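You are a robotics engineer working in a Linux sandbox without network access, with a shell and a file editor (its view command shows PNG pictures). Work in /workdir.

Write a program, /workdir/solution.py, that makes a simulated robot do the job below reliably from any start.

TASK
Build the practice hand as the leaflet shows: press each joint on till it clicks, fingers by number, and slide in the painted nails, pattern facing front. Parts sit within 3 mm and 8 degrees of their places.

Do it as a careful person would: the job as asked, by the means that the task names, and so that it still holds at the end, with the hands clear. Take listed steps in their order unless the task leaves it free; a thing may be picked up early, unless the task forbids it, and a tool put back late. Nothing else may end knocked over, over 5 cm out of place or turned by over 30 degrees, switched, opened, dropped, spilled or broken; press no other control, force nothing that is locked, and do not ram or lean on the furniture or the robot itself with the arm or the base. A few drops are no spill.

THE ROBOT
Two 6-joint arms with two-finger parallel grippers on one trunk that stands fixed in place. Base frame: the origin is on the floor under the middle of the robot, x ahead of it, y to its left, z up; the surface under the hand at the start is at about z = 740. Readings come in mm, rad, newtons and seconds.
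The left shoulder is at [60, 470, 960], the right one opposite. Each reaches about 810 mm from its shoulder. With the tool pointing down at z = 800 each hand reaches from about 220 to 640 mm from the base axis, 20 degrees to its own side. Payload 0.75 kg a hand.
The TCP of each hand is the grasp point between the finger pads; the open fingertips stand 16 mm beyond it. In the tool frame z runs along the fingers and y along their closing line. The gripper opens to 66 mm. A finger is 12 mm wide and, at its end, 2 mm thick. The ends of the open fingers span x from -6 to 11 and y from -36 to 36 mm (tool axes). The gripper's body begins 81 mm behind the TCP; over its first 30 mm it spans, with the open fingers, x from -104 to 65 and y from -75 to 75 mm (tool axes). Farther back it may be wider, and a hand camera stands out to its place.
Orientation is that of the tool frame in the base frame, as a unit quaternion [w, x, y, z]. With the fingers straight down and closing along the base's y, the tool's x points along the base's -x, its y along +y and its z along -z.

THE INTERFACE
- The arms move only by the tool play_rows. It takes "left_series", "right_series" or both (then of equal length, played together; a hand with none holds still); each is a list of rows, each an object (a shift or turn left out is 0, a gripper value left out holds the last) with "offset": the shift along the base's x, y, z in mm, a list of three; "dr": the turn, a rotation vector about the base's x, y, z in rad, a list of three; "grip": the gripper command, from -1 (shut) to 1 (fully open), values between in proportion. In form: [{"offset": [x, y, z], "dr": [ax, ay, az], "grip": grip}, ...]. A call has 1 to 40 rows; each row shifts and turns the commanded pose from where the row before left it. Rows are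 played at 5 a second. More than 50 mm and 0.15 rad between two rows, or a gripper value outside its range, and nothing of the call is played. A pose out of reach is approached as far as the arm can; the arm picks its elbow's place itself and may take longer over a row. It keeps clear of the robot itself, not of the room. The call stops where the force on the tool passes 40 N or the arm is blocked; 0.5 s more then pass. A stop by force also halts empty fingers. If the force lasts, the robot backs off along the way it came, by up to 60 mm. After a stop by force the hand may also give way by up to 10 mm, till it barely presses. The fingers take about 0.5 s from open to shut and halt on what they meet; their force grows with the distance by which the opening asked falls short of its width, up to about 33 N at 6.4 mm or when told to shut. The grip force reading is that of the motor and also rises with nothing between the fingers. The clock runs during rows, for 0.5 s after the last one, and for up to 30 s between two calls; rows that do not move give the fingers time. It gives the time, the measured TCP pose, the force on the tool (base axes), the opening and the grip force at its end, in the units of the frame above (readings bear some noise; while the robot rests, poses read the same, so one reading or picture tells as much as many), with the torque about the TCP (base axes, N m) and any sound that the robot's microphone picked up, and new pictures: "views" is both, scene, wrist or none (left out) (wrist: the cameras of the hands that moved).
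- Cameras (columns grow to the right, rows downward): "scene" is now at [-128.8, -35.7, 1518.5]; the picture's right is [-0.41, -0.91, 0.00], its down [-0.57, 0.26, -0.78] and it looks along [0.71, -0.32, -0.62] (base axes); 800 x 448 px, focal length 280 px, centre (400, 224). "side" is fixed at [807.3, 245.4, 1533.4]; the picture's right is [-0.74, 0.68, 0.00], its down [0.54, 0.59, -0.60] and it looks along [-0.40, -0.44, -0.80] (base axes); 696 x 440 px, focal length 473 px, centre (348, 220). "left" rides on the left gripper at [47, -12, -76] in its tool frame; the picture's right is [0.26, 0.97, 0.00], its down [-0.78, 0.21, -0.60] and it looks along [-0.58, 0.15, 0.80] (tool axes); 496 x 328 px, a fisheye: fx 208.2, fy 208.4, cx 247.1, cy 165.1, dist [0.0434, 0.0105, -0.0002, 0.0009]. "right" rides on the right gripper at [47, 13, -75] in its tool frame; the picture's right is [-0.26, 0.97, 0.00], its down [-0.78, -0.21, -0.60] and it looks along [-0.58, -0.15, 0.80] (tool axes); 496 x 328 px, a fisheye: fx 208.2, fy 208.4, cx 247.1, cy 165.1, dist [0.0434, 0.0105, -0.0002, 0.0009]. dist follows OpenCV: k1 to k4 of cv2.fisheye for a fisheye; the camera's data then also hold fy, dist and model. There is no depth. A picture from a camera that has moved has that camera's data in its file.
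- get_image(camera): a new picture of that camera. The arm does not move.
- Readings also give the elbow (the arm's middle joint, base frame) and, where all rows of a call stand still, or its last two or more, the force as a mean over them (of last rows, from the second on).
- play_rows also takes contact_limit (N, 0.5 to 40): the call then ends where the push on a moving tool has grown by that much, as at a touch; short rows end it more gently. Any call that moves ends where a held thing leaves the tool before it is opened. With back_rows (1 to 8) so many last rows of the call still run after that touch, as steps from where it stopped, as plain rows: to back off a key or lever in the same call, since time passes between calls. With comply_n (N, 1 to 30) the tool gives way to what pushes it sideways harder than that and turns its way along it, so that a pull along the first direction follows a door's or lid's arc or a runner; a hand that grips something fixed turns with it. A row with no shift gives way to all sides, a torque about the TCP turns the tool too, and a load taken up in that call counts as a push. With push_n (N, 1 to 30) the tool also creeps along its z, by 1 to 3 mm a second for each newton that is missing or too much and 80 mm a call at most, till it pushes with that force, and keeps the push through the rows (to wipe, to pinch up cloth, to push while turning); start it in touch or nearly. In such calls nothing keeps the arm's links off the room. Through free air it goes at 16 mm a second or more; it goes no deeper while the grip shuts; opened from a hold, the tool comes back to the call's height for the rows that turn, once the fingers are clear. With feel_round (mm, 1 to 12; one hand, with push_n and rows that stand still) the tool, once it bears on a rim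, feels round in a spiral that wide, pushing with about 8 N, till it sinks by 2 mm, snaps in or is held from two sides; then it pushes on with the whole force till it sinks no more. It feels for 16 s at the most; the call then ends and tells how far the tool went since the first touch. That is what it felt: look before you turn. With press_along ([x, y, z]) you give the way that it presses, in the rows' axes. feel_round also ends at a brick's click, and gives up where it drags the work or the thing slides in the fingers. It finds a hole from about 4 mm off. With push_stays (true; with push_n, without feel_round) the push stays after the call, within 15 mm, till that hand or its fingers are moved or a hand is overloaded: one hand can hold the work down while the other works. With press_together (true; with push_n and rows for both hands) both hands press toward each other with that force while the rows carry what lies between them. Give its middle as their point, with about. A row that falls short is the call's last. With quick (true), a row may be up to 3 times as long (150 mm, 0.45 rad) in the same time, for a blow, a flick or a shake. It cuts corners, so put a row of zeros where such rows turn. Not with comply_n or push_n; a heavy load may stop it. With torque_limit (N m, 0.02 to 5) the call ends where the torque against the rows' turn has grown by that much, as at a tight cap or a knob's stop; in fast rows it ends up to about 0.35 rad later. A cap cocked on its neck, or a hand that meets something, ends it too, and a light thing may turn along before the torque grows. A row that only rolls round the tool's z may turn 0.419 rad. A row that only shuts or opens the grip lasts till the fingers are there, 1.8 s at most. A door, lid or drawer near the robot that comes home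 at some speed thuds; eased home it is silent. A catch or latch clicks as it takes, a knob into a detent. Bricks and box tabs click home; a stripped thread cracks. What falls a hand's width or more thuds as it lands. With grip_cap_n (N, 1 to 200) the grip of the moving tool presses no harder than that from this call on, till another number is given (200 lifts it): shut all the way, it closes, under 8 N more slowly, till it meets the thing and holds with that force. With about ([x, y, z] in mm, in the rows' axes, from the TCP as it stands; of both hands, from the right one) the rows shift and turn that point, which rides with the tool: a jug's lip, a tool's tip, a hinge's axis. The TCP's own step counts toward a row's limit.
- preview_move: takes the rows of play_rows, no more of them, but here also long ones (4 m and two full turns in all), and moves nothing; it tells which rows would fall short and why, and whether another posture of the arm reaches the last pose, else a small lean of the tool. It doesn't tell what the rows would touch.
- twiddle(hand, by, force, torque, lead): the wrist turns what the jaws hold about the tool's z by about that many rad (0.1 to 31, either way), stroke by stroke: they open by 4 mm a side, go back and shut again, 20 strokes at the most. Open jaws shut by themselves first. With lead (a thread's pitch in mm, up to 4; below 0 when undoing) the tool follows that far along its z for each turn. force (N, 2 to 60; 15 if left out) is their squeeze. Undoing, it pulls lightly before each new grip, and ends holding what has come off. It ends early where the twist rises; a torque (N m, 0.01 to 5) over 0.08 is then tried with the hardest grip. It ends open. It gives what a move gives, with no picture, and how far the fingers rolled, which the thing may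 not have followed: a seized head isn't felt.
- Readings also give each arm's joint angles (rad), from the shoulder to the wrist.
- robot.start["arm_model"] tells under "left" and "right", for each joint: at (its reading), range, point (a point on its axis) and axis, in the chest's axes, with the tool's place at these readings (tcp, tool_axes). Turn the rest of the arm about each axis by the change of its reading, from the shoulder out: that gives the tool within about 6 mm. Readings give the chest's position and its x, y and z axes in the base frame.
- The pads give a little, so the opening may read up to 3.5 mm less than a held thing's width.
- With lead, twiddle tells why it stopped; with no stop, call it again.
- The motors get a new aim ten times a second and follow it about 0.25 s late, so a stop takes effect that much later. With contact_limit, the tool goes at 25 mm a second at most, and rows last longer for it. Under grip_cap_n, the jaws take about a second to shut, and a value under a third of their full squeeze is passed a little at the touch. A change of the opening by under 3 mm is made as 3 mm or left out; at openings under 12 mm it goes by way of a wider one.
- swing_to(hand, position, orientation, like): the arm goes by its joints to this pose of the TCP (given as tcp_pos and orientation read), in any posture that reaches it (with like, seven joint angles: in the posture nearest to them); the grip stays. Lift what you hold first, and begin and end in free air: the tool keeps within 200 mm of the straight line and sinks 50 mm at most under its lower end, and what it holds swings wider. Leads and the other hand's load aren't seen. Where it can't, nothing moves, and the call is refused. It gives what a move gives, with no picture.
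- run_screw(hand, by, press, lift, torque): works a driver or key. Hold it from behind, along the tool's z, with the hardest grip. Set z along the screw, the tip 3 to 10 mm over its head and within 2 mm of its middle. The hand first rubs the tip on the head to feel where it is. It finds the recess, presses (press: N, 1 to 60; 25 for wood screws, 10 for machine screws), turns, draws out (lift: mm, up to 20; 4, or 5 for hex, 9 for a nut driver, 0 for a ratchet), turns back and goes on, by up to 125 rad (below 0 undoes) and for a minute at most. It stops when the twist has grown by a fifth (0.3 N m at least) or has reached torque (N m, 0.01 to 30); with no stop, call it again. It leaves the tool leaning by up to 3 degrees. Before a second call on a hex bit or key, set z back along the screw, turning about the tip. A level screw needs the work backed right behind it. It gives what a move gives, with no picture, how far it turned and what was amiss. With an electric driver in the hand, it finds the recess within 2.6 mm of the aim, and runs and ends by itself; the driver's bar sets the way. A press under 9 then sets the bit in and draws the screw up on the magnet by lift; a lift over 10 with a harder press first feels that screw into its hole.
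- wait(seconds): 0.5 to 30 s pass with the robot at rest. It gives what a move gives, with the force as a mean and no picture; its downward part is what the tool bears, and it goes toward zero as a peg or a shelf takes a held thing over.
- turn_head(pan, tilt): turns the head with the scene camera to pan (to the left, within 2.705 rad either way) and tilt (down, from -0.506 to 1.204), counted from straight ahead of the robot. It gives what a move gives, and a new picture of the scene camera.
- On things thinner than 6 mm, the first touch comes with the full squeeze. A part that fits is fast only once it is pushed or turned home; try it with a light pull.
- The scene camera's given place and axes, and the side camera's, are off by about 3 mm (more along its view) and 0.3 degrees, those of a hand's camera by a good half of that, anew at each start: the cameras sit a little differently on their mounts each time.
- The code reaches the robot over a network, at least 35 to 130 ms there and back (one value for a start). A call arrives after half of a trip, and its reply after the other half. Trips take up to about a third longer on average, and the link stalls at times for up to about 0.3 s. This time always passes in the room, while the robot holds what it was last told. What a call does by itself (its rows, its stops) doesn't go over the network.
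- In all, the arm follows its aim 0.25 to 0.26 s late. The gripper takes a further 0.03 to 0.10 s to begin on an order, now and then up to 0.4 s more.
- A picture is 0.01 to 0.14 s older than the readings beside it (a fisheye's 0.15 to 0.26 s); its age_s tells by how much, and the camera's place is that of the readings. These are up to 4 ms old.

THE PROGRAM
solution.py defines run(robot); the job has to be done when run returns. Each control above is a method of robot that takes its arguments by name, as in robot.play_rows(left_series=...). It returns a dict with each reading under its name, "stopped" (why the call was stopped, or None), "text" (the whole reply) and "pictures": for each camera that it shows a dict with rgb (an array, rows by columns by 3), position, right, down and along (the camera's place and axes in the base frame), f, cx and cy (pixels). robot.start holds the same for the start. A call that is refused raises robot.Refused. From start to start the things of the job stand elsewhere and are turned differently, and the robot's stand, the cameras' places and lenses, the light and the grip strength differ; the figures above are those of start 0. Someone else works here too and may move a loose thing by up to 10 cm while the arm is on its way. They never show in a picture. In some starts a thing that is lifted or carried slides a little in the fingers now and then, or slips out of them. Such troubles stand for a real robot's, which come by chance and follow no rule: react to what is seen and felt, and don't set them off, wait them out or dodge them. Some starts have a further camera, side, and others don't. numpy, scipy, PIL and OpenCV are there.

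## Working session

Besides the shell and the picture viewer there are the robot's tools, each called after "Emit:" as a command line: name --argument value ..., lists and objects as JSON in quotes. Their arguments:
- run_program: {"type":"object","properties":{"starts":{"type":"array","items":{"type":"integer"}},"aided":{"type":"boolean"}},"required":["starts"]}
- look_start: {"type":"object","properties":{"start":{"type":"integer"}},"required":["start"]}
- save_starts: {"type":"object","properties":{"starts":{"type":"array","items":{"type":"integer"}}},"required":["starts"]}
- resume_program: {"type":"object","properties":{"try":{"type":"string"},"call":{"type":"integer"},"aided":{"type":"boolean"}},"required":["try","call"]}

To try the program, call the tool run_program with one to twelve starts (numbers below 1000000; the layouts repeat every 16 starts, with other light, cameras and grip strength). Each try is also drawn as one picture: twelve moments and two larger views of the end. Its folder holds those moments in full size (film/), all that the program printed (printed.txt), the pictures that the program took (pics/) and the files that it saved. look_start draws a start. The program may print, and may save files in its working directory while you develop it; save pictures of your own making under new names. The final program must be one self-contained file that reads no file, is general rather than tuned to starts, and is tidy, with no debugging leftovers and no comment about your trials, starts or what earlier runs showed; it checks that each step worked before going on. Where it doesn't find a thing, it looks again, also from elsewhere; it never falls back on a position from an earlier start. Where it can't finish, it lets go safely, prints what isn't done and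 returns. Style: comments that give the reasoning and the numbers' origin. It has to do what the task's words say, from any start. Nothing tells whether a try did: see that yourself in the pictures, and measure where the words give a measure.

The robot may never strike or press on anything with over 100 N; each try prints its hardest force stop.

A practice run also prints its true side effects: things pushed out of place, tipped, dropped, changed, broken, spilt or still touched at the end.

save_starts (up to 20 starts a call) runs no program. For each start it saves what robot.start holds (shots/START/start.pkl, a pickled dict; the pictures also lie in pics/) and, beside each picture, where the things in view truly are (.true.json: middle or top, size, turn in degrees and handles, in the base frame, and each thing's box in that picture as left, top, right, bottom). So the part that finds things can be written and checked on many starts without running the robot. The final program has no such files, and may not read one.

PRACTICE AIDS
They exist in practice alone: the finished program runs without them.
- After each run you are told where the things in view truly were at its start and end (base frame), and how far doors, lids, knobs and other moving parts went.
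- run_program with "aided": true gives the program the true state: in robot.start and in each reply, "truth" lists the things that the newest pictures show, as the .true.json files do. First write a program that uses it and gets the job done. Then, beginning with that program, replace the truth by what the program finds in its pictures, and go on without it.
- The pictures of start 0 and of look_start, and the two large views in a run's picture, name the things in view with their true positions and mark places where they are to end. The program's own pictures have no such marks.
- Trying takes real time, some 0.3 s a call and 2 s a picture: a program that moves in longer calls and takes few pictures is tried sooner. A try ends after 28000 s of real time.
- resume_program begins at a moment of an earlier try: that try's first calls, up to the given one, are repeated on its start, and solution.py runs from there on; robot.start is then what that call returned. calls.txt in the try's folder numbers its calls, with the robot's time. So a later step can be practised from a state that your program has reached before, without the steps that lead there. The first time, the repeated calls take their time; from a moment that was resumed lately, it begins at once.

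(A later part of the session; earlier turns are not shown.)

```bash
cd /workdir; cat src/c_vision.py src/d_arm.py
```

```text
# ---------------------------------------------------------------- fitting shapes to pictures

# log(R / G) and log(B / G) of the coloured things, against white; measured in the hands' pictures.
HUES = {'skin': (0.21, -0.17), 'green': (-0.2, -0.12), 'orange': (0.55, -0.25), 'blue': (-0.3, 0.19),
        'pink': (0.4, 0.2), 'purple': (0.22, 0.52), 'board': (-0.1, 0.08), 'table': (-0.035, 0.055)}


def hue_of(colours):
    logs = np.log(colours + 2)
    return logs[..., [0, 2]] - logs[..., [1]]


def shows(hues, paint):
    """Whether each hue is that of a paint; shade deepens it, and gloss and blur pale it."""
    share = (hues @ [1, 1j]) / (np.asarray(paint) @ [1, 1j])
    return (np.abs(np.angle(share)) < 0.42) & (np.abs(share) > 0.55) & (np.abs(share) < 1.9)


def edge_probes():
    """For each pair of paints, the mix of R, G and B that rises from the second to the first.

    Hue is used where it differs, as shadows leave it alone. Where neither hue nor
    brightness differs much, the edge's sign is open and it counts for little.
    """
    colours = np.array(list(PAINT.values()), float)
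    bright = colours.mean(1)
    hue = colours / bright[:, None]
    by_hue = hue[:, None] - hue[None]
    by_light = np.log(bright[:, None] / bright[None])
    coloured = norm(by_hue, axis=2) > 0.25
    vague = ~coloured & (np.abs(by_light) <= 0.3)
    return np.where(coloured[..., None], unit(by_hue), np.where(vague, 1, np.sign(by_light))[..., None] / 3), vague


PROBE, VAGUE = edge_probes()
TELLING_HUE = np.array([HUES[name] if name in HUES and norm(HUES[name]) > 0.2 else (9, 9) for name in PAINT])
GAMMA = 1.4    # undoes enough of the tone curve that bright things measure no wider than they are


def camera_pose(picture):
    u, _, v = np.linalg.svd(np.c_[picture['right'], picture['down'], picture['along']])
    pose = shift(*picture['position'])
    pose[:3, :3] = u @ v
    return pose


class View:
    """A picture, the frame of its camera and the bodies that are expected in it."""

    def __init__(self, picture, frame, bodies, tints=()):
        self.image = picture['rgb'].astype(np.float32)
        self.tint = np.median(tints, axis=0) if len(tints) else np.zeros(2)
        self.frame, self.bodies = frame, list(bodies)
        self.focal = np.array([picture['f'], picture.get('fy', picture['f'])])
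        self.centre = np.array([picture['cx'], picture['cy']])
        self.fisheye = picture.get('dist')

    def bend(self, angle):
        return np.polyval(np.r_[self.fisheye[::-1], 1], angle ** 2)

    def project(self, points):
        """Pixels of points that are given in the camera's axes."""
        if self.fisheye is None:
            return self.centre + self.focal * points[:, :2] / np.maximum(points[:, 2:], 1)
        aside = np.hypot(points[:, X], points[:, Y]) + 1e-9
        angle = np.arctan2(aside, points[:, Z])
        return self.centre + self.focal * points[:, :2] * (angle * self.bend(angle) / aside)[:, None]

    def pixels(self, points):
        return self.project(apply(inv(self.frame.world()), points))

    def rays(self, pixels):
        flat = (pixels - self.centre) / self.focal
        if self.fisheye is None:
            return unit(np.c_[flat, np.ones(len(flat))])
        angle = radius = norm(flat, axis=1) + 1e-9
        for _ in range(6):
            angle = radius / self.bend(angle)
        return np.c_[flat * (np.sin(angle) / radius)[:, None], np.cos(angle)]

    def inside(self, pixels, margin=4):
        within = ((pixels > margin) & (pixels < np.array(self.image.shape[1::-1]) - 1 - margin)).all(1)
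        # The fisheye's picture is black outside a circle of 235 px.
        return within if self.fisheye is None else within & (norm(pixels - self.centre, axis=1) < 235 - margin)

    def cast(self, rays, bodies=None):
        """Depth, paint and body number of what each ray meets first."""
        camera = self.frame.world()
        depth, paint, owner = np.full(len(rays), 1e4), np.full(len(rays), INK['room']), np.full(len(rays), -1)
        for number, body in enumerate(self.bodies if bodies is None else bodies):
            local = inv(body.world()) @ camera
            turned = rays @ local[:3, :3].T
            for solid in body.solids:
                reach = solid.hit(local[:3, 3], turned)
                nearer = reach < depth
                depth[nearer], paint[nearer], owner[nearer] = reach[nearer], solid.paint, number
        return depth, paint, owner

    def outline(self, bodies, gap=3.):
        """Points some px apart on the visible edges of bodies, with normals and the paints on both sides."""
        found = []
        for number, body in enumerate(bodies):
            seen = inv(self.frame.world()) @ body.world()
            eye = inv(seen)[:3, 3]
            for shape in body.shapes:
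                edges = shape.outline(eye)
                if not len(edges):
                    continue
                start, end = shape.points[edges[:, 0]], shape.points[edges[:, 1]]
                length = self.focal[0] * np.arccos(np.clip((unit(start - eye) * unit(end - eye)).sum(1), -1, 1))
                length = np.minimum(length, np.sqrt(60 * length))    # long straight edges need few points
                run = np.r_[0, np.cumsum(length)]
                pitch = np.clip(run[-1] / 16, 1, gap)
                at = np.arange(pitch / 2, run[-1], pitch)
                edge = np.searchsorted(run, at) - 1
                local = start[edge] + (end - start)[edge] * ((at - run[edge]) / length[edge])[:, None]
                paints = (shape.inner, shape.outer) if isinstance(shape, Mark) else (-1, -1)
                found.append((local, apply(seen, local), unit((end - start)[edge]) @ seen[:3, :3].T,
                              np.tile([number, self.bodies.index(body), *paints], (len(at), 1))))
        if not found:
            return None
        local, point, tangent, tag = map(np.concatenate, zip(*found))
        keep = self.inside(self.project(point)) & (point[:, Z] > 10) & (norm(point, axis=1) > 30)
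        local, point, tangent, tag = local[keep], point[keep], tangent[keep], tag[keep]
        pixel, distance = self.project(point), norm(point, axis=1)
        normal = unit(self.project(point + 0.01 * tangent) - pixel)[:, ::-1] * [1, -1]
        rays = np.vstack([unit(point), self.rays(pixel + 1.2 * normal), self.rays(pixel - 1.2 * normal)])
        depth, paint, owner = (a.reshape(3, -1) for a in self.cast(rays))
        mark = tag[:, 2] >= 0
        inner, outer = np.where(mark, tag[:, 2], paint[1]), np.where(mark, tag[:, 3], paint[2])
        keep = depth[0] > distance - np.where(mark, 1.5, 0.3)
        # Leave out what grazes something in front, and edges between equal paints.
        in_front = (owner[1:] != tag[:, 1]) & (depth[1:] < distance - 6)
        keep &= ~(in_front & (paint[1:] != INK['table']) & (paint[1:] != INK['board'])).any(0)
        keep &= (inner != outer) | (np.abs(depth[1] - depth[2]) > 12) & (inner == INK['skin'])
        if not keep.any():
            return None
        own = owner[1:] == tag[:, 1]
        outward = np.where(own[0] == own[1], np.sign(depth[1] - depth[2]), own[1] * 2 - 1) * ~mark
        found = {'local': local, 'pixel': pixel, 'normal': normal, 'body': tag[:, 0], 'outward': outward,
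                 'doubt': np.hypot(1, 0.4 * self.focal[0] / distance),    # the shapes are true to about 0.2 mm
                 'probe': PROBE[inner, outer], 'vague': VAGUE[inner, outer],
                 'hue': TELLING_HUE[np.where(outward > 0, outer, inner)]}
        return {name: values[keep] for name, values in found.items()}

    def find_edges(self, outline, reach):
        """Offset along each normal (px) of the best edge within reach, and how much it counts."""
        offsets = np.arange(-reach - 1.5, reach + 1.6, 0.5)
        normal = outline['normal'][:, None]
        across = outline['pixel'][:, None] + normal * offsets[:, None]
        colour = sum(cv2.remap(self.image, (across + k * normal[..., ::-1] * [1, -1]).astype(np.float32), None,
                               cv2.INTER_CUBIC, borderMode=cv2.BORDER_REPLICATE) for k in (-1, 0, 1)) / 3
        colour = np.maximum(colour, 1) / np.exp(np.insert(self.tint, 1, 0))
        level = colour.mean((1, 2), keepdims=True)
        light = colour ** GAMMA / (colour ** GAMMA).mean((1, 2), keepdims=True) * level / (level + 25)
        rise = (light[:, 4:] + light[:, 3:-1] - light[:, 1:-3] - light[:, :-4]) / (2 * GAMMA)
        slope = (rise * outline['probe'][:, None]).sum(2)
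        slope = np.where(outline['vague'][:, None], np.abs(slope), slope)
        # What lies behind a part may have any colour; failing a clear edge, any step counts where its paint ends.
        painted = np.pad(shows(hue_of(colour), outline['hue'][:, None]) * 1, ((0, 0), (2, 2)), 'edge')
        ends = (painted[:, :-8] - painted[:, 8:]) * outline['outward'][:, None] > 0
        failing = ends.any(1) & (slope.max(1) < 0.06)
        slope[failing] = (0.4 * norm(rise, axis=2) * cv2.dilate(np.uint8(ends), np.ones((1, 5))))[failing]
        middle, offsets = slope[:, 1:-1], offsets[3:-3]
        peak = (middle >= slope[:, :-2]) & (middle > slope[:, 2:])
        score = peak * np.minimum(middle, 0.15 + 0.2 * middle) * np.exp(-0.5 * (offsets / reach) ** 2)
        best = score.argmax(1)
        before, top, after = (slope[np.arange(len(best)), best + k] for k in range(3))
        weight = np.clip((top - 0.025) / 0.06, 0, 1) * (score.max(1) > 0) * np.where(outline['vague'], 0.3, 1)
        offset = offsets[best] + 0.25 * (before - after) / np.minimum(before - 2 * top + after, -1e-9)
        return np.where(weight > 0, offset, 0), weight

    def best_shift(self, outline, reach):
        """The shift of the whole outline (px) that lays it on the most edges."""
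        stride = 2 if reach > 12 else 1
        image = cv2.GaussianBlur(self.image, (0, 0), 0.6 + 0.6 * stride)
        level = cv2.blur(image.mean(2), (7, 7))[..., None] + 25
        slopes = np.dstack([cv2.Sobel(image, cv2.CV_32F, *d) / level for d in ((1, 0), (0, 1))]) * (1 + stride) / 6
        slopes = np.pad(slopes, ((reach, reach), (reach, reach), (0, 0)))
        steps = np.arange(-reach, reach + 1, stride)
        votes = np.zeros((len(steps), len(steps)))
        sure = ~outline['vague']
        for (u, v), normal, probe in zip(np.round(outline['pixel'][sure]).astype(int), outline['normal'][sure],
                                         outline['probe'][sure]):
            window = slopes[v:v + 2 * reach + 1:stride, u:u + 2 * reach + 1:stride]
            votes += np.clip(window @ np.outer(normal, probe).ravel(), -0.05, 0.12)
        votes -= 0.1 * max(votes.max(), 1e-6) * (steps ** 2 + steps[:, None] ** 2) / reach ** 2
        row, column = np.unravel_index(votes.argmax(), votes.shape)
        return steps[[column, row]]

    def equations(self, outline, bodies, goal, frames):
        """How each outline point moves with each frame's pose and each body's swelling; how far its goal is (px)."""
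        camera = self.frame.world()
        placed = np.array([body.world() for body in bodies])[outline['body']]
        world = np.einsum('nij,nj->ni', placed[:, :3, :3], outline['local']) + placed[:, :3, 3]
        point = apply(inv(camera), world)
        pixel, normal = self.project(point), outline['normal']
        slope = np.stack([((self.project(point + 0.01 * e) - pixel) * normal).sum(1) / 0.01 for e in np.eye(3)], 1)
        slope = slope @ camera[:3, :3].T
        columns = []
        for frame in frames:
            sign = np.array([(frame in body.chain()) - (frame in self.frame.chain()) for body in bodies])
            pose = frame.world()
            columns.append(np.c_[slope @ pose[:3, :3], np.cross(world - pose[:3, 3], slope) @ pose[:3, :3]]
                           * sign[outline['body'], None])
        columns.append(np.eye(len(bodies))[outline['body']] * outline['outward'][:, None])
        return np.hstack(columns), ((goal - pixel) * normal).sum(1)


def spread(mm, degrees, axes=np.eye(4)):
    """Inverse covariance of a pose that is known to so many mm and degrees (one number or one for each axis).

    With axes, the pose itself, the numbers count in its parent's axes instead of its own.
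    """
    turned = np.kron(np.eye(2), axes[:3, :3])
    return turned.T @ np.diag(1 / np.r_[np.broadcast_to(mm, 3), rad(np.broadcast_to(degrees, 3))] ** 2) @ turned


def sliding(mm, degrees):
    """What is known of a thing that may have slid and turned so far on a level top."""
    return spread((mm, mm, 0.02), (0.02, 0.02, degrees))


class Fit:
    """Moves frames till the outlines of bodies lie on the edges in the views.

    free gives each frame that may move the inverse covariance of its present pose, or of its home. Blur
    makes a body look some 0.3 px wider or narrower; that is fitted too, or it would pass for distance.
    """

    def __init__(self, views, bodies, free, reaches=(5, 3, 2), search=0):
        self.frames, self.bodies = list(free), list(bodies)
        before = [frame.pose if frame.home is None else frame.home for frame in self.frames]
        prior = block_diag(*free.values(), np.eye(len(bodies)) / 0.3 ** 2)
        self.swelling = np.zeros(len(bodies))
        for stage, reach in enumerate(reaches):
            matches = []
            for view in views:
                outline = view.outline(self.bodies)
                if outline:
                    if search and not stage:
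                        outline['pixel'] += view.best_shift(outline, search)
                    offset, weight = view.find_edges(outline, reach)
                    matches.append((view, outline, outline['pixel'] + outline['normal'] * offset[:, None], weight))
            for k in range(5):
                self.normal = prior.copy()
                pull = -prior @ np.concatenate([untwist(inv(b) @ f.pose) for b, f in zip(before, self.frames)]
                                               + [self.swelling])
                scale = max(0.45, 0.3 * reach * 0.7 ** k)    # px; wider misses count less and less
                self.hits, self.tried = np.zeros((2, len(self.bodies)))
                self.marks = 0      # points of marks that were found, less those that weren't
                self.misses = []    # px, of the edges that were found
                for view, outline, goal, weight in matches:
                    slopes, miss = view.equations(outline, self.bodies, goal, self.frames)
                    miss -= self.swelling[outline['body']] * outline['outward']
                    doubt = scale * outline['doubt']
                    trust = weight / (2 * doubt) ** 2 / (1 + (miss / doubt) ** 2 * bool(k or stage))
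                    self.normal += (slopes.T * trust) @ slopes
                    pull += slopes.T @ (trust * miss)
                    sure = ~outline['vague']
                    self.misses += list(miss[sure & (weight > 0)])
                    np.add.at(self.tried, outline['body'], sure)
< truncated lines 265-279 >
... that is found less that which isn't; marks tell the most."""
        return 2 * self.hits.sum() - self.tried.sum() + 2 * self.marks

    def information(self, frame):
        i = 6 * self.frames.index(frame)
        return np.linalg.inv(np.linalg.inv(self.normal)[i:i + 6, i:i + 6])


# ---------------------------------------------------------------- one arm

OPEN, FULL_SQUEEZE = 66., 200
# Dead band of each joint (rad): how far its aim has to turn back before it follows. These
# lie at the low end of the measured bands, since too much would overshoot. Joint 2 carries
# the arm, so its band is given for a reach of 500 mm and grows with the reach.
BAND = np.array([9, 21, 13, 3.5, 3, 10]) / 1000
# Stiffness of the joints (N mm a rad), from pressing on the table.
STIFFNESS = np.array([240, 240, 240, 150, 150, 150]) * 1000.
STILL = [np.zeros(6)] * 3    # after three such rows the arm is within 0.2 mm of its rest
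# What the calibration may find: joint offsets, sag of joints 2, 3 and 5, the
# shoulder's shift and turn, and the camera's shift and turn on its mount.
TOLERANCES = np.r_[0.03, 0.03, 0.03, 0.08, 0.04, 0.04, 0.015, 0.015, 0.015, 6, 6, 6, 0.008, 0.008, 0.002,
                   1.5, 1.5, 1.5, 0.004, 0.004, 0.004]


class Trouble(Exception):
    """A step that didn't work out; it may be tried anew."""


class Stopped(Trouble):
    """The robot ended a move early."""


class Arm:
    """Moves an arm in true coordinates, which its camera teaches it."""

    def __init__(self, robot, hand):
        self.robot, self.hand = robot, hand
        self.slack = np.zeros(6)          # where each aim stands in its dead band, from -0.5 to 0.5
        self.aim = None                   # the joints' aims, while the tool bears on something
        self.bands = BAND.copy()
        self.errors = np.zeros(len(TOLERANCES))
        self.sightings = []
        self.correction = np.eye(4)       # what the last picture showed beyond the calibration
        self.tool = Frame(np.eye(4))
        self.camera = Frame(np.eye(4), self.tool)
        self.jaws = [Frame(np.eye(4), self.tool, jaw_shapes(side)) for side in (1, -1)]
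        self.tints = []
        self.clicked = False
        self.squeeze = FULL_SQUEEZE
        self.take(robot.start)
        self.mount = inv(self.read) @ camera_pose(robot.start['pictures'][hand])
        self.camera.pose = self.mount

    def take(self, reply):
        """Takes over the readings of a reply."""
        w, x, y, z = reply[self.hand + '_orientation']
        self.read = shift(*reply[self.hand + '_tcp_pos'])
        self.read[:3, :3] = Rotation.from_quat([x, y, z, w]).as_matrix()
        self.q = np.delete(reply[self.hand + '_joint angles'], 2)
        self.width = reply[self.hand + '_gripper_width']
        self.force = np.array(reply[self.hand + '_wrist_force'])
        self.reply = reply
        self.tool.pose = self.correction @ self.modelled(self.q, self.read, self.errors)
        for jaw, side in zip(self.jaws, (1, -1)):
            jaw.pose = shift(y=side * self.width / 2)

    # Calibration

    def joint_errors(self, q, errors):
        """True minus read joint angles; the sag follows each link's lever."""
        upper, lower = np.sin(q[..., 1] + ELBOW_KINK), np.sin(q[..., 1] + q[..., 2])
        wrist = np.sin(q[..., 1] + q[..., 2] + q[..., 4] * np.cos(q[..., 3]))
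        none = 0 * upper
        return errors[:6] + np.stack([none, errors[6] * (upper + 0.6 * lower - 1.3), errors[7] * (lower - 0.9), none,
                                      errors[8] * (wrist - 0.5), none], -1)

    def base_error(self, errors):
        at = shift(*shoulder(self.hand))
        return at @ twist(errors[9:15]) @ inv(at)

    def modelled(self, q, read, errors):
        true = forward(self.hand, q + self.joint_errors(q, errors))
        return self.base_error(errors) @ true @ inv(forward(self.hand, q)) @ read

    def pose_at(self, q):
        """The true pose of the tool at these joint readings."""
        return self.base_error(self.errors) @ forward(self.hand, q + self.joint_errors(q, self.errors))

    def joints_for(self, pose, *longest):
        """The joint readings at which the tool truly has this pose."""
        true = inverse(self.hand, inv(self.base_error(self.errors)) @ pose, *longest)
        return true - self.joint_errors(true, self.errors)

    def learn(self, information):
        """Adds the pose in which a picture showed the camera to the calibration."""
        seen = self.camera.world()
        # The calibration leaves about 0.5 mm and 0.2 degrees, however sharp a picture is.
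        floor = np.linalg.inv(spread(0.5, 0.2))
        weight = np.linalg.cholesky(np.linalg.inv(np.linalg.inv(information) + floor)).T
        self.sightings = [s for s in self.sightings if norm(s[0] - self.q) > 0.15][-60:]
        self.sightings.append((self.q, self.read, inv(seen @ inv(self.camera.pose)), self.camera.pose, weight))
        q, read, back, mount, weights = map(np.array, zip(*self.sightings))

        def misses(errors):
            off = back @ self.modelled(q, read, errors) @ self.mount @ twist(errors[15:]) @ inv(mount)
            return np.einsum('nij,nj->ni', weights, untwist(off))

        for _ in range(3 if len(q) < 10 else 1):
            miss = misses(self.errors)
            slopes = np.stack([(misses(self.errors + 0.01 * e) - miss) / 0.01 for e in np.diag(TOLERANCES)], -1)
            trust = 1 / (1 + (miss ** 2).sum(1) / 30 * (len(q) > 4))
            normal = np.einsum('nia,n,nib->ab', slopes, trust, slopes) + np.eye(len(TOLERANCES))
            pull = np.einsum('nia,n,ni->a', slopes, trust, miss) + self.errors / TOLERANCES
            self.errors = self.errors - TOLERANCES * np.linalg.solve(normal, pull)
        self.uncertainty = np.linalg.inv(normal)
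        self.camera.pose = self.mount @ twist(self.errors[15:])
        self.tool.pose = seen @ inv(self.camera.pose)
        self.believe()

    def believe(self):
        """Keeps the tool's pose as pictures have just shown it for the moves near here."""
        self.correction = self.tool.pose @ inv(self.modelled(self.q, self.read, self.errors))

    # Motion

    def at(self, point):
        return apply(self.tool.pose, point)

    def band(self, q):
        reach = norm((forward(self.hand, q)[:3, 3] - shoulder(self.hand))[:2])
        return self.bands * [1, reach / 500, 1, 1, 1, 1]

    def play(self, steps, opening=None, **options):
        """Plays rows of shift and turn."""
        if self.aim is not None:
            self.aim = inverse(self.hand, functools.reduce(stepped, steps, forward(self.hand, self.aim)))
        rows = [{'offset': np.round(s[:3], 3).tolist(), 'dr': np.round(s[3:], 5).tolist()} for s in steps]
        if opening is not None:    # the jaws get 0.4 s before the arm moves
            rows = [{'grip': float(np.clip(2 * opening / OPEN - 1, -1, 1))}, {'offset': [0, 0, 0]}] + rows
        for first in range(0, len(rows), 40):
            reply = self.robot.play_rows(**{self.hand + '_series': rows[first:first + 40]}, **options)
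            self.take(reply)
            self.clicked |= any(line.startswith('heard') and ('snap' in line or 'click' in line)
                                for line in reply['text'].split('\n'))
            if reply['stopped'] or 'out of reach' in reply['text']:
                self.slack, self.aim = np.zeros(6), None
                raise Stopped('the %s hand was stopped: %s' % (self.hand, reply['stopped'] or 'out of reach'))

    def follow(self, path, pace=1., **options):
        """Goes along straight lines in joint space through the given joint angles."""
        if not len(path):
            return
        aims, now, self.aim = [self.q + self.slack * self.band(self.q)], self.q, None
        for q in path:
            band = self.band(q)
            slack = np.clip(self.slack + 6 * (q - now) / band, -0.5, 0.5)
            aims += [aims[-1] + (slack - self.slack) * band + 0.02 * (q - now), q + slack * band]
            now, self.slack = q, slack
        fine = np.concatenate([np.linspace(a, b, 30)[:-1] for a, b in zip(aims, aims[1:])] + [aims[-1:]])
        poses = forward(self.hand, fine)
        # A row may be 50 mm and 0.15 rad long; the joints, too, are kept to small steps.
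        cost = np.max([norm(np.diff(poses[:, :3, 3], axis=0), axis=1) / 44,
                       norm(untwist(poses[1:] @ inv(poses[:-1]))[:, 3:], axis=1) / 0.13,
                       np.abs(np.diff(fine, axis=0)).max(1) / 0.16], 0) / pace
        run = np.r_[0, np.cumsum(cost + 1e-9)]
        # The first and last rows are half as long, to start and stop softly.
        count = int(run[-1]) + 2
        at = np.r_[0, (np.arange(count - 1) + 0.5) / (count - 1), 1] * run[-1]
        poses = forward(self.hand, np.stack([np.interp(at, run, column) for column in fine.T], 1))
        # The farther the arm reaches, the lower it hangs: 0.038 mm a mm, measured.
        poses[:, Z, 3] += 0.038 * norm((poses[:, :3, 3] - shoulder(self.hand))[:, :2], axis=1)
        if np.abs(now - self.q).max() > 0.4:
            self.correction = np.eye(4)    # it only holds near the posture of its picture
        self.play([step_between(a, b) for a, b in zip(poses, poses[1:])] + STILL, **options)

    def line_to(self, pose):
        """Joint angles along a straight line from the tool to a true pose."""
        step = step_between(self.tool.pose, pose)
        count = int(max(norm(step[:3]) / 15, norm(step[3:]) / 0.1)) + 1
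        path = self.joints_for(np.array([stepped(self.tool.pose, step * k / count) for k in range(count + 1)]))
        return path[1:] - path[0] + self.q

    def glide(self, pose, pace=0.4, **options):
        self.follow(self.line_to(pose), pace, **options)

    def command_for(self, by, point):
        """The shift to ask for so that a point of the tool shifts by so much, and each joint's share of it.

        The aim isn't turned for this: turns come out some 5 mrad off, shifts don't.
        """
        slopes, band = jacobian(self.hand, self.q, point), self.band(self.q)
        joints_per_mm = np.linalg.inv(slopes)[:, :3]
        step = np.array(by, float)
        for _ in range(400):
            asked = joints_per_mm @ step
            lost = np.clip(asked, (-0.5 - self.slack) * band, (0.5 - self.slack) * band)
            miss = by - slopes[:3] @ (asked - lost)
            step += 0.3 * unit(miss) * max(0, norm(miss) - 0.45)    # less isn't worth turning a joint back for
        return step, asked - lost, lost / band

    def nudge(self, by, point=(0, 0, 0)):
        """Shifts a point of the tool, allowing for the joints' dead bands; returns what adapt learns from."""
        step, turned, taken_up = self.command_for(by, point)
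        before, count = self.q, int(norm(step) / 6) + 1
        self.slack = self.slack + taken_up
        self.play([np.r_[step / count, 0, 0, 0]] * count + STILL)
        return turned, self.q - before, taken_up

    def adapt(self, meant, turned, taken_up):
        """Learns from how far the three large joints turned in a nudge through free air."""
        way = np.sign(meant) * [1, 1, 1, 0, 0, 0]
        # One that hasn't stirred is still short of its band's end; one that turned back shows the band's width.
        stuck = (np.abs(turned) < 0.0005) & (np.abs(meant) > 0.0007)
        self.slack = self.slack - 0.15 * way * stuck
        wider = (0.4 * (meant - turned) * way + 0.12 * self.bands * np.abs(way) * stuck) * (np.abs(taken_up) > 0.8)
        self.bands = np.clip(self.bands + wider, 0.7 * BAND, 1.6 * BAND)

    def lower(self, point, place, within, shares=(0.3, 0.35, 0.45, 0.55, 1)):
        """Brings a point of the tool down to a true place, mending its sideways miss on the way, unless it is held up.

        Joint 2 has the widest dead band, and going down in steps never turns it back.
        """
        for attempt in range(2):
            if attempt:
                self.nudge(place - self.at(point) + 11 * UP, point)
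            for share in shares:
                miss = place - self.at(point)
                if share == 1 and miss[Z] > -0.5 and norm(miss[:2]) < within:
                    break
                down = min(share * miss[Z], -0.8)
                turns = self.nudge([miss[X], miss[Y], down], point)
                lag = (self.at(point) - place + miss)[Z] - down
                if lag > 4 and self.force[Z] > 6:    # more than the joints' friction accounts for
                    note('LAG', lag, self.force)    # DEV
                    return self.play([np.r_[lag * UP, 0, 0, 0]] + STILL)
                self.adapt(*turns)
            if norm((place - self.at(point))[:2]) < 1.5 * within:
                break

    def brace(self):
        """From here on the tool may be held up by something, so its aim is kept track of."""
        self.aim, self.anchor = self.q + self.slack * self.band(self.q), self.read

    def bear(self, point, force):
        """Presses a point of the tool with a force on what it touches.

        The joints are springs of about 2 mm a newton in all, so the aim lies far beyond the tool. Each
        gets the lag that its share of the force takes; a plain shift would press askew by 35 degrees.
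        """
        if self.aim is None:
            self.brace()
        slopes = jacobian(self.hand, self.q, point)
        self.slack = np.clip(600 * np.linalg.solve(slopes, np.r_[unit(force), 0, 0, 0]), -0.5, 0.5)
        # The tool stays where the work has pushed it, but not turned: a part is a hinge between the pads.
        rest = self.q + np.linalg.solve(slopes, np.r_[0, 0, 0, step_between(self.read, self.anchor)[3:]])
        aim = rest + self.slack * self.band(self.q) + force @ slopes[:3] / STIFFNESS
        poses = forward(self.hand, np.linspace(self.aim, aim, int(np.abs(aim - self.aim).max() / 0.012) + 2))
        self.play([step_between(a, b) for a, b in zip(poses, poses[1:])] + STILL)

    def ease(self, point):
        self.bear(point, np.zeros(3))
        self.aim = None

    def touch_down(self, point):
        """Lowers a point of the tool till it lags 2 mm behind its aim, then lets it rest there with 1 N."""
        self.brace()
        owed = 0
        for _ in range(12):
            was = self.at(point)[Z]
            self.nudge(-1.5 * UP, point)
            owed = max(0, owed + 1.5 - (was - self.at(point)[Z]))
            if owed > 2:
                break
        self.bear(point, -UP)

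    def grip(self, opening, squeeze=None):
        """The squeeze (N) lasts till another is given."""
        if squeeze in (None, self.squeeze):
            return self.play(STILL[:2], opening)
        self.squeeze = squeeze
        self.play(STILL * 2, opening, grip_cap_n=squeeze)

    def picture(self):
        """A picture at rest: the fisheye's are up to 0.26 s old, so the arm first stands still for a row."""
        self.play(STILL[:1], views='wrist')
        return self.reply['pictures'][self.hand]
```

```bash
cd /workdir; cat src/e_clearance.py src/f_parts.py
```

```text
# ---------------------------------------------------------------- keeping clear

# The hand behind its jaws, in tool axes: rail, camera mount, housing and wrist. The rail is as
# the robot's description gives it; the corners of the next two were felt by touching the table.
HAND_BODY = [block(*box, 'robot') for box in ((-40, 40, -75, 75, -111, -81), (30, 65, -32, 32, -115, -85),
                                              (-104, -40, -25, 25, -145, -96), (-36, 36, -36, 36, -235, -111))]
FOREARM_BODY = block(-35, 35, -35, 35, -FOREARM, 0, 'robot')
FOREARM_POINTS = FOREARM_BODY.cloud(30)
# Grades of room: beside and under the jaws, beside and under the rest (mm), and the cost of having no more.
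GRADES = ((6, 2, 20, 12, 0.), (3.5, 2, 13, 8, 0.3), (2, 1.5, 8, 5, 1.), (0.8, 0.5, 5, 3, 3.), (0, 0, 3, 2, 6.))


@functools.lru_cache(None)
def hand_points(opening, coarse=False):
    """Points on the jaws and on the rest of the hand."""
    jaws = [solid.cloud(pitch * (5 if coarse else 1)) + [0, side * opening / 2, 0]
            for side in (1, -1) for solid, pitch in zip(jaw_shapes(side), (6, 2.5))]
    jaws += [solid.points + [0, side * opening / 2, 0] for side in (1, -1) for solid in jaw_shapes(side)]
    body = [solid.cloud(40 if coarse else 10) for solid in HAND_BODY] + [solid.points for solid in HAND_BODY]
    return np.vstack(jaws), np.vstack(body)


@functools.lru_cache(None)
def arm_points():
    """Points on hand and forearm, close enough together to leave no holes in a relief."""
    return np.vstack([solid.cloud(5) for solid in HAND_BODY]), FOREARM_BODY.cloud(5)


def arm_cloud(arm):
    hand, forearm = arm_points()
    return np.vstack([apply(arm.tool.pose, hand), apply(links(arm.hand, arm.q)[2], forearm)]
                     + [apply(jaw.world(), jaw.cloud(3)) for jaw in arm.jaws])


class Relief:
    """The height of all that a hand has to keep off, on a grid.

    What is clear of it at one height is clear all the way up, so hands come and go from above.
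    """
    CELL, CORNER, SIZE = 1.5, np.array([-50., -700.]), (700, 930)

    def __init__(self, floor, clouds=()):
        self.tops = {0: floor.astype(np.float32)}
        for points in clouds:
            np.maximum.at(self.tops[0].ravel(), self.cells(points), points[:, Z].astype(np.float32))

    @classmethod
    def places(cls):
        rows, columns = grid(*map(np.arange, cls.SIZE))
        return (np.c_[rows, columns] + 0.5) * cls.CELL + cls.CORNER

    def cells(self, points):
        row, column = (np.clip((points[..., k] - self.CORNER[k]) / self.CELL, 0, self.SIZE[k] - 1).astype(np.int32)
                       for k in (X, Y))
        return row * self.SIZE[1] + column

    def top(self, beside):
        """The highest thing within so many mm of each cell."""
        if beside not in self.tops:
            steps = np.arange(-int(beside / self.CELL + 0.5), int(beside / self.CELL + 0.5) + 1) * self.CELL
            self.tops[beside] = cv2.dilate(self.tops[0], np.uint8(np.hypot(steps, steps[:, None]) <= beside + 0.75))
        return self.tops[beside].ravel()

    def gaps(self, poses, points, besides):
        """For each margin and pose, the least height of points that ride with the pose."""
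        found = [np.zeros((len(besides), 0))]
        for first in range(0, len(poses), 500):
            some = poses[first:first + 500].astype(np.float32)
            placed = points.astype(np.float32) @ np.swapaxes(some[:, :3, :3], 1, 2) + some[:, None, :3, 3]
            cells = self.cells(placed)
            found.append([(placed[..., Z] - self.top(beside)[cells]).min(1) for beside in besides])
        return np.hstack(found)

    def cost(self, poses, opening, coarse=False):
        """The cost of each pose of the tool by its grade of room."""
        beside_jaws, under_jaws, beside_body, under_body, costs = np.array(GRADES).T
        if coarse:    # few points need wide margins
            beside_jaws, beside_body = [12] * len(GRADES), [20] * len(GRADES)
        jaws, body = hand_points(opening, coarse)
        clear = ((self.gaps(poses, jaws, beside_jaws) >= under_jaws[:, None])
                 & (self.gaps(poses, body, beside_body) >= under_body[:, None]))
        return np.where(clear, costs[:, None], np.inf).min(0)


class NoWay(Trouble):
    """Nothing has moved, as no way was found."""


def way_to(arm, pose, relief, load, at_least=0.):
    """Joint angles for going up, and for going across and down to over a pose, as low as is safe but at_least so high.

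    load holds the points of what the hand carries; an empty hand opens once it is up.
    """
    points = np.vstack(hand_points(round(arm.width) if len(load) else OPEN, True) + (load,))
    margin = 13    # long moves arrive up to 8 mm off

    def room(q):
        q = np.asarray(q)
        forearm = relief.gaps(links(arm.hand, q)[2], FOREARM_POINTS, [margin])[0]
        return np.minimum(relief.gaps(arm.pose_at(q), points, [margin])[0], forearm)

    def limited(q):
        return np.clip(q, LOWEST - 0.12, HIGHEST + 0.12)

    def bent(q, detour):
        """The aim lies over the arm, and over a raised arm that is out of reach sooner."""
        return limited(q + detour + np.eye(6)[2] * max(0, 0.85 - q[2] - detour[2]) * detour.any())

    def rise(start, least):
        """Up till the hand is clear, and as straight as the joints allow; the elbow stays well bent if it is."""
        longest = np.clip(norm(apply(start, (0, 0, -HAND)) - shoulder(arm.hand)), 584, 594)
        q = arm.joints_for(shift(z=least + np.arange(0, 200, 10.)) @ start, longest)
        q = limited(q[:max(1, int(np.cumprod(spare(q) > -0.3).sum()))])
        clear = np.nonzero(room(q) >= margin)[0]
        return q[:clear[0] + 1] if len(clear) else q

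    up, down = rise(arm.tool.pose, 0), rise(pose, at_least)
    up = up - up[0] + arm.q
    # Turning joint 2 back lifts the whole arm; bending joint 3 as well draws it in.
    detours = [np.array([0, -back, bend, 0, 0, 0]) for back, bend in (
        (0, 0), (0.1, 0), (0.22, 0), (0.35, 0.25), (0.5, 0.2), (0.7, 0.6), (1, 0.8))]
    best, best_room = None, 3.
    for a, b in sorted(itertools.product(detours, detours), key=lambda pair: norm(pair[0]) + norm(pair[1])):
        corners = [up[-1], bent(up[-1], a), bent(down[-1], b), down[-1]]
        steps = np.vstack([np.linspace(p, q, int(np.abs(q - p).max() / 0.04) + 2) for p, q in zip(corners, corners[1:])])
        least = room(steps).min()
        if least > best_room:
            best, best_room = corners, least
        if least >= min(margin, room([up[-1], down[-1]]).min()) - 2:
            break
    if best is None:
        raise NoWay('there is no clear way for the %s hand' % arm.hand)
    return list(up[1:]), [q for q, before in zip(best[1:], best) if norm(q - before) > 0]


# ---------------------------------------------------------------- parts and their grasps

PAD_MIDDLE = 3.5    # of the pointed pads, along the tool's x
JAW_ROOM = 9.       # the jaws open by so much more than a part's width
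# pose: of the tool in the part's axes; risk: the cost of holding the part so; pressing: that of pressing it on so;
# makeshift: above 0, the cost of a grasp in which a lying part may turn, good only for moving it;
# pinch: 1 where the ends of the jaws are to rest on the ground.
GRASP = np.dtype([('pose', float, (4, 4))] + [(name, float) for name in (
    'width', 'opening', 'risk', 'pressing', 'makeshift', 'pinch')])
TILTS = (0, 15, 30, 37, 45, 52, 60, 75, 90, 105, 120, 135)
AROUND = np.arange(0, 360, 15)


def grasp_family(width, azimuths, tilts, heights, depths, x=0., risk=0.):
    """Grasps across a part's axis; depth is how far along the jaws the axis lies.

    Pressing wants the camera on the low side, where it sees the joint, and a deep, low, steep grip.
    """
    azimuth, tilt, roll, height, depth = grid(azimuths, tilts, (0, 180), heights, depths)
    grasps = np.zeros(len(tilt), GRASP)
    grasps['pose'] = shift(x, 0, height) @ leaning(azimuth, tilt, roll) @ shift(-PAD_MIDDLE, 0, -depth)
    cost = ((tilt - 25) / 40) ** 2 + roll * tilt / 3000 + (depth - min(depths)) / 8 + (height - min(heights)) / 40
    grasps['pressing'] = np.where(tilt < 90, cost, np.inf)
    grasps['width'], grasps['opening'], grasps['risk'] = width, min(width + JAW_ROOM, OPEN), risk
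    return grasps


def makeshift_grasps(part):
    """Grasps from above with the very ends of the jaws, to get a lying finger or tip out of a tight place."""
    across = grid((0, -15, 15, -30, 30, -45, 45), np.linspace(7, part.trunk - 7, 4), (0,))
    by_ends = grid((-70, 70, 90), (part.length / 2,), (-4, 0, 4))
    askew, along, aside = np.hstack([across, by_ends])
    k, flip, pitch, lean, room = grid(np.arange(len(askew)), (0, 180), np.arange(-60, 61, 10), (0, -12, 12), (JAW_ROOM, 5))
    askew, along, aside = rad(askew[k]), along[k], aside[k]
    pose = part.world()
    heading = np.arctan2(pose[Y, Z], pose[X, Z])
    tools = (shift(*(pose[:3, 3] + np.outer(along, pose[:3, Z])).T) @ turn(Z, heading + askew + rad(flip))
             @ turn(X, rad(lean)) @ shift(x=aside) @ leaning(0, pitch) @ shift(-PAD_MIDDLE, 0, -13))
    sine, cosine = np.abs(np.sin(askew)), np.cos(askew) + 1e-3
    grasps = np.zeros(len(k), GRASP)
    grasps['pose'], grasps['pressing'] = inv(pose) @ tools, np.inf
    grasps['width'] = np.round(np.minimum((18 + 10 * sine) / cosine, part.length * sine + 18 * cosine))
    grasps['opening'] = grasps['width'] + room
    grasps['makeshift'] = (0.1 + sine + np.abs(aside) / 8 + (JAW_ROOM - room) / 4 + np.abs(lean) / 40
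                           + np.abs(along - part.trunk / 2) / 40 + (pitch / 100) ** 2)
    return grasps[grasps['opening'] <= OPEN]


def pinches():
    """Grasps of a fallen nail by its edges or, just to move it, by its ends.

    It is only 2 mm high, so both jaws have to touch the ground; their ends are 12 mm wide.
    """
    face, spin, pitch = grid((-90, 90), (0, 90, 180, 270), (-32, -25, -18, -10, 0, 10, 18, 25, 32))
    by_ends = spin % 180 == 0
    grasps = np.zeros(len(face), GRASP)
    grasps['pose'] = (shift(z=np.where(by_ends, 19, 29)) @ turn(X, rad(face)) @ turn(Z, rad(spin)) @ shift(z=-0.9)
                      @ leaning(0, pitch) @ shift(-PAD_MIDDLE - 6 * np.sign(pitch), 0, -16))
    camera_high, downward = grasps['pose'][:, Z, X] > 0, -grasps['pose'][:, Z, Z]    # once the nail is upright
    grasps['pressing'] = np.where(downward > 0.15, 1.5 * camera_high + 1 - downward, np.inf)
    grasps['width'], grasps['pinch'], grasps['risk'] = np.where(by_ends, 38, 12), 1, 1.5 + (pitch / 25) ** 4 / 2
    grasps['opening'] = grasps['width'] + JAW_ROOM
    return grasps


def shapes_of(kind, number):
    if kind in ('finger', 'nail'):
        return {'finger': finger_shapes, 'nail': nail_shapes}[kind](number)
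    return {'cuff': cuff_shapes, 'palm': palm_shapes, 'tip': tip_shapes}[kind]()


@functools.lru_cache(None)
def grasps_of(kind, length):
    if kind == 'cuff':
        families = [grasp_family(41.3, (0, 180), TILTS, (13,), (8,)),
                    grasp_family(57.1, (90, 270), TILTS, (13,), (8,), risk=0.4)]
    elif kind == 'palm':
        families = [grasp_family(27.5, (0, 180), TILTS[:7], (68,), (4,), x, risk=abs(x) / 20) for x in (-25, 0, 25)]
    elif kind == 'nail':
        families = [grasp_family(2, (0, 180), TILTS[:8] + (68, 85), (32,), (10,)), pinches()]
    else:
        families = [grasp_family(18.3, AROUND, TILTS, (14, 20) if length < 40 else (14, 22, length - 18), (5, 11))]
    grasps = np.concatenate(families)
    if kind == 'tip':    # it is squarish, and may roll toward its flats unseen as the jaws shut
        off_flats = np.abs(2 * grasps['pose'][:, X, Y] * grasps['pose'][:, Y, Y])
        grasps['pressing'] += 3 * off_flats
        grasps['risk'] += 0.4 * off_flats
    if kind == 'palm':    # the only part that is large enough to reach the hand or its camera
        hand = np.vstack([hand_points(OPEN)[1], (47, 0, -70)])
        solids = Frame(None, None, palm_shapes()).solids
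        room = [min(solid.distance(apply(pose, hand)).min() for solid in solids) for pose in grasps['pose']]
        grasps = grasps[np.array(room) > 10]
    return grasps


class Part(Frame):
    """A part of the kit, wherever it is."""

    def __init__(self, kind, number=0):
        super().__init__(np.eye(4), None, shapes_of(kind, number))
        self.kind, self.number = kind, number
        self.name = kind + (' %d' % number if number else '')
        self.paint = {'cuff': 'green', 'nail': COLOUR.get(number)}.get(kind, 'skin')
        self.round = kind in ('finger', 'tip')
        self.length = max(solid.points[:, Z].max() for solid in self.solids)
        self.trunk = self.length - PEG_HEIGHT * (kind in ('finger', 'palm'))
        self.grasps = grasps_of(kind, self.length)
        self.grasp = None     # the one it is held by
        self.shunned = []     # poses of the tool, in its axes, that have failed
        self.made_for = 0     # the finger that a tip has been felt to belong to
        self.refused = []     # the fingers that it has not fitted
        self.fetched = False
        self.troubles = 0     # since it was last taken
        self.losses = 0       # how often it has gone missing
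        self.last_seen = None

    def middle(self):
        return apply(self.world(), (0, 0, self.trunk / 2))

    def lying(self):
        return abs(self.world()[Z, Z]) < 0.7

    def settle(self):
        """A fallen nail's roll is hard to see; it is taken to have none, and to lie flat unless it is clearly propped up."""
        if self.kind == 'nail' and self.lying():
            across, front, along = self.pose[Z, :3]
            middle = shift(z=self.trunk / 2)
            flat = middle @ turn(X, np.arctan(along / front) * (abs(along) < 0.08)) @ inv(middle)
            self.pose = self.pose @ turn(Z, -np.arctan(across / front)) @ flat

    def in_jaws(self, pose):
        """What is known of its pose in the jaws: it can't move across them, and a flat nail can only swing."""
        askew = 1.2 if self.kind == 'nail' and not self.grasp['pinch'] else 4
        rolling = np.diag([0, 0, 0, 0, 0, rad(6) ** 2 * self.round])
        return np.linalg.inv(np.linalg.inv(spread((1.5, 0.5, 1.5), (askew, 5, askew), pose)) + rolling)

    def revise_grasp(self):
        """If it has turned or slid in the jaws, that is its grasp from now on."""
        off = untwist(self.pose @ self.grasp['pose'][0])
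        if norm(off[:3]) > 4 or norm(off[3:]) > rad(8):
            self.grasp['pose'], self.home = inv(self.pose), self.pose
            self.grasp['pressing'] += norm(off[:3]) / 5 + 3 * norm(off[3:]) if norm(off[3:]) < 0.5 else np.inf

    def rests(self):
        """How it can rest on a level top at the origin: standing, face down and face up."""
        lying = turn(X, np.pi / 2) @ shift(z=-self.trunk / 2)
        height = max(solid.points[:, Y].max() for solid in self.solids)
        return [np.eye(4), shift(z=height) @ lying, shift(z=height) @ turn(Y, np.pi) @ lying]

    def lookalikes(self):
        """Turns about its middle after which it looks much the same."""
        middle = shift(z=self.trunk / 2)
        turns = [turn(axis, np.pi) for axis in (Z, X, Y)]
        if self.round:
            turns += list(turn(Z, rad([-135, -90, -50, -25, 25, 50, 90, 135])))
        return [middle @ some @ inv(middle) for some in turns]


def grips(arm, part, grasp):
    """Whether the shut jaws are as far apart as they would be with the part between them."""
    if grasp['makeshift'][0]:
        return arm.width > 12
    return max(0.3, grasp['width'][0] - 4) < arm.width < grasp['width'][0] + 4


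# ---------------------------------------------------------------- choosing grasps

REGRASP = 2.5    # the cost of putting a part down and taking it anew


def holding_cost(arm, places, grasps, relief, coarse=False):
    """For each pose of a part and each grasp, the cost of taking or leaving it there: by joints and room."""
    upward = np.einsum('pi,gij->pgj', places[:, Z, :3], grasps['pose'][:, :3, :3])    # in the tool's axes
    unfit = (np.abs(places[:, Z, Z, None]) > 0.7) & (grasps['makeshift'] > 0)
    # Slanting jaws would tip a standing part, and past 17 degrees the lower one can't get under a lying one.
    place, grasp = np.nonzero((np.abs(upward[..., Y]) < 0.3) & (upward[..., Z] < -0.05) & ~unfit)
    costs = np.full(upward.shape[:2], np.inf)
    if len(place):
        tools = shift(z=2.5 * grasps['pinch'][grasp]) @ places[place] @ grasps['pose'][grasp]
        left = spare(arm.joints_for(tools))
        if not coarse:
            left = np.minimum(left, spare(arm.joints_for(shift(z=45) @ tools)) + 0.05)
        for opening in np.unique(grasps['opening']):
            these = (left > 0) & (grasps['opening'][grasp] == opening)
            costs[place[these], grasp[these]] = (1.5 * np.clip(1 - left[these] / 0.25, 0, 1) ** 2
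                                                 + relief.cost(tools[these], opening, coarse))
    return costs + 8 * upward[..., Y] ** 2 + grasps['risk']


def pressing_cost(arm, seat, grasps, relief):
    """The same for pressing a part on; a nearly straight elbow moves in jerks, and at such a wrist the force readings go wild."""
    costs = grasps['pressing'].copy()
    some = np.isfinite(costs)
    if some.any():
        q, above = (arm.joints_for(shift(z=up) @ seat @ grasps['pose'][some]) for up in (0, 35))
        costs[some] += (holding_cost(arm, seat[None], grasps[some], relief)[0] + 2 * np.clip(1.1 - q[:, 2], 0, 1)
                        + 4 * np.clip(0.85 - above[:, 2], 0, 1) + 4 * np.clip(0.6 - q[:, 4], 0, 1))
    return costs


def taking_cost(arms, part, grasps, relief):
    """For each arm and grasp, the cost of taking a part where it is."""
    costs = np.array([holding_cost(arm, part.world()[None], grasps, relief)[0] for arm in arms]) + grasps['makeshift']
    if not part.lying():
        costs[:, grasps['pinch'] > 0] = np.inf
    for pose in part.shunned:
        off = untwist(inv(pose) @ grasps['pose'])
        costs += 1.5 * ((norm(off[:, :3], axis=1) < 20) & (norm(off[:, 3:], axis=1) < 0.35))
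    return costs


def tightness(arms, part, relief):
    """The cost of the easiest way to get hold of a part."""
    cost = taking_cost(arms, part, part.grasps, relief).min()
    if cost > 1 and part.round and part.lying():
        cost = min(cost, taking_cost(arms, part, makeshift_grasps(part), relief).min())
    return cost


class Plan:
    """The cheapest way to bring a part to its seat, by way of the given resting poses, each with its toll, if need be.

    Unless it is due, the part is only brought as far as the first of these.
    """

    def __init__(self, arms, part, seat, rests, relief, due=True):
        self.arms, self.part, self.seat, self.relief, self.due = arms, part, seat, relief, due
        self.rests, self.tolls = np.reshape([pose for pose, _ in rests], (-1, 4, 4)), np.array([toll for _, toll in rests])
        self.pressing = np.array([pressing_cost(arm, seat, part.grasps, relief) for arm in arms])

    def resting_cost(self, arm, rests, grasps, coarse=False):
        costs = holding_cost(arm, shift(z=2) @ rests, grasps, self.relief, coarse)
        if self.part.kind == 'nail':    # it has to be fitted into its upright rests
            for k in np.nonzero(rests[:, Z, Z] > 0.7)[0]:
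                costs[k] = pressing_cost(arm, rests[k], grasps, self.relief)
        return costs

    def by_rests(self):
        """The cost from each resting pose on, and from each grasp by way of one; with up to three regrasps."""
        resting = np.array([self.resting_cost(arm, self.rests, self.part.grasps, True) for arm in self.arms])
        onward = np.inf
        taking = np.where((self.rests[:, Z, Z, None] > 0.7) & (self.part.grasps['pinch'] > 0), np.inf, resting)
        for _ in range(3):
            values = REGRASP + self.tolls + (taking + np.minimum(self.pressing, onward)[:, None]).min((0, 2))
            onward = (resting + values[:, None]).min(1, initial=np.inf)
        return values, onward

    def first_grasp(self):
        """Cost, arm and grasp for taking the part where it is."""
        grasps = self.part.grasps
        taking = taking_cost(self.arms, self.part, grasps, self.relief)
        total = taking + (self.pressing if self.due else np.inf)
        if total.min() > REGRASP + 0.5:
            total = np.minimum(total, taking + self.by_rests[1])
        if total.min() > 2 * REGRASP + 1 and self.part.round and self.part.lying():
            makeshift = makeshift_grasps(self.part)
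            taking = taking_cost(self.arms, self.part, makeshift, self.relief)
            grasps, total = np.r_[grasps, makeshift], np.c_[total, taking + 2 * REGRASP + 1]
        arm, grasp = np.unravel_index(total.argmin(), total.shape)
        return total.min(), self.arms[arm], grasps[grasp:grasp + 1].copy()

    def destination(self, arm, grasp):
        """Where to bring the part as it lies in the jaws: the seat, a resting pose or nowhere."""
        direct = pressing_cost(arm, self.seat, grasp, self.relief)[0] if self.due else np.inf
        if direct <= REGRASP + self.pressing.min() + 1 < np.inf:
            return self.seat
        rests, values = self.rests, np.minimum(self.by_rests[0], 50)
        total = self.resting_cost(arm, rests, grasp)[:, 0] + values
        if self.part.round and not np.isfinite(total).any():    # as a last resort it is laid down rolled to one side
            lying, rolls = np.abs(rests[:, Z, Z]) < 0.7, turn(Z, rad(np.arange(15, 180, 15)))
            rests, values = (rests[lying, None] @ rolls).reshape(-1, 4, 4), np.repeat(values[lying], len(rolls))
            total = self.resting_cost(arm, rests, grasp)[:, 0] + values + 5 - 2 * np.abs(rests[:, Z, Y])
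        least = total.min(initial=np.inf)
        if np.isfinite(min(direct, least)):
            return self.seat if direct <= least else rests[total.argmin()]
```

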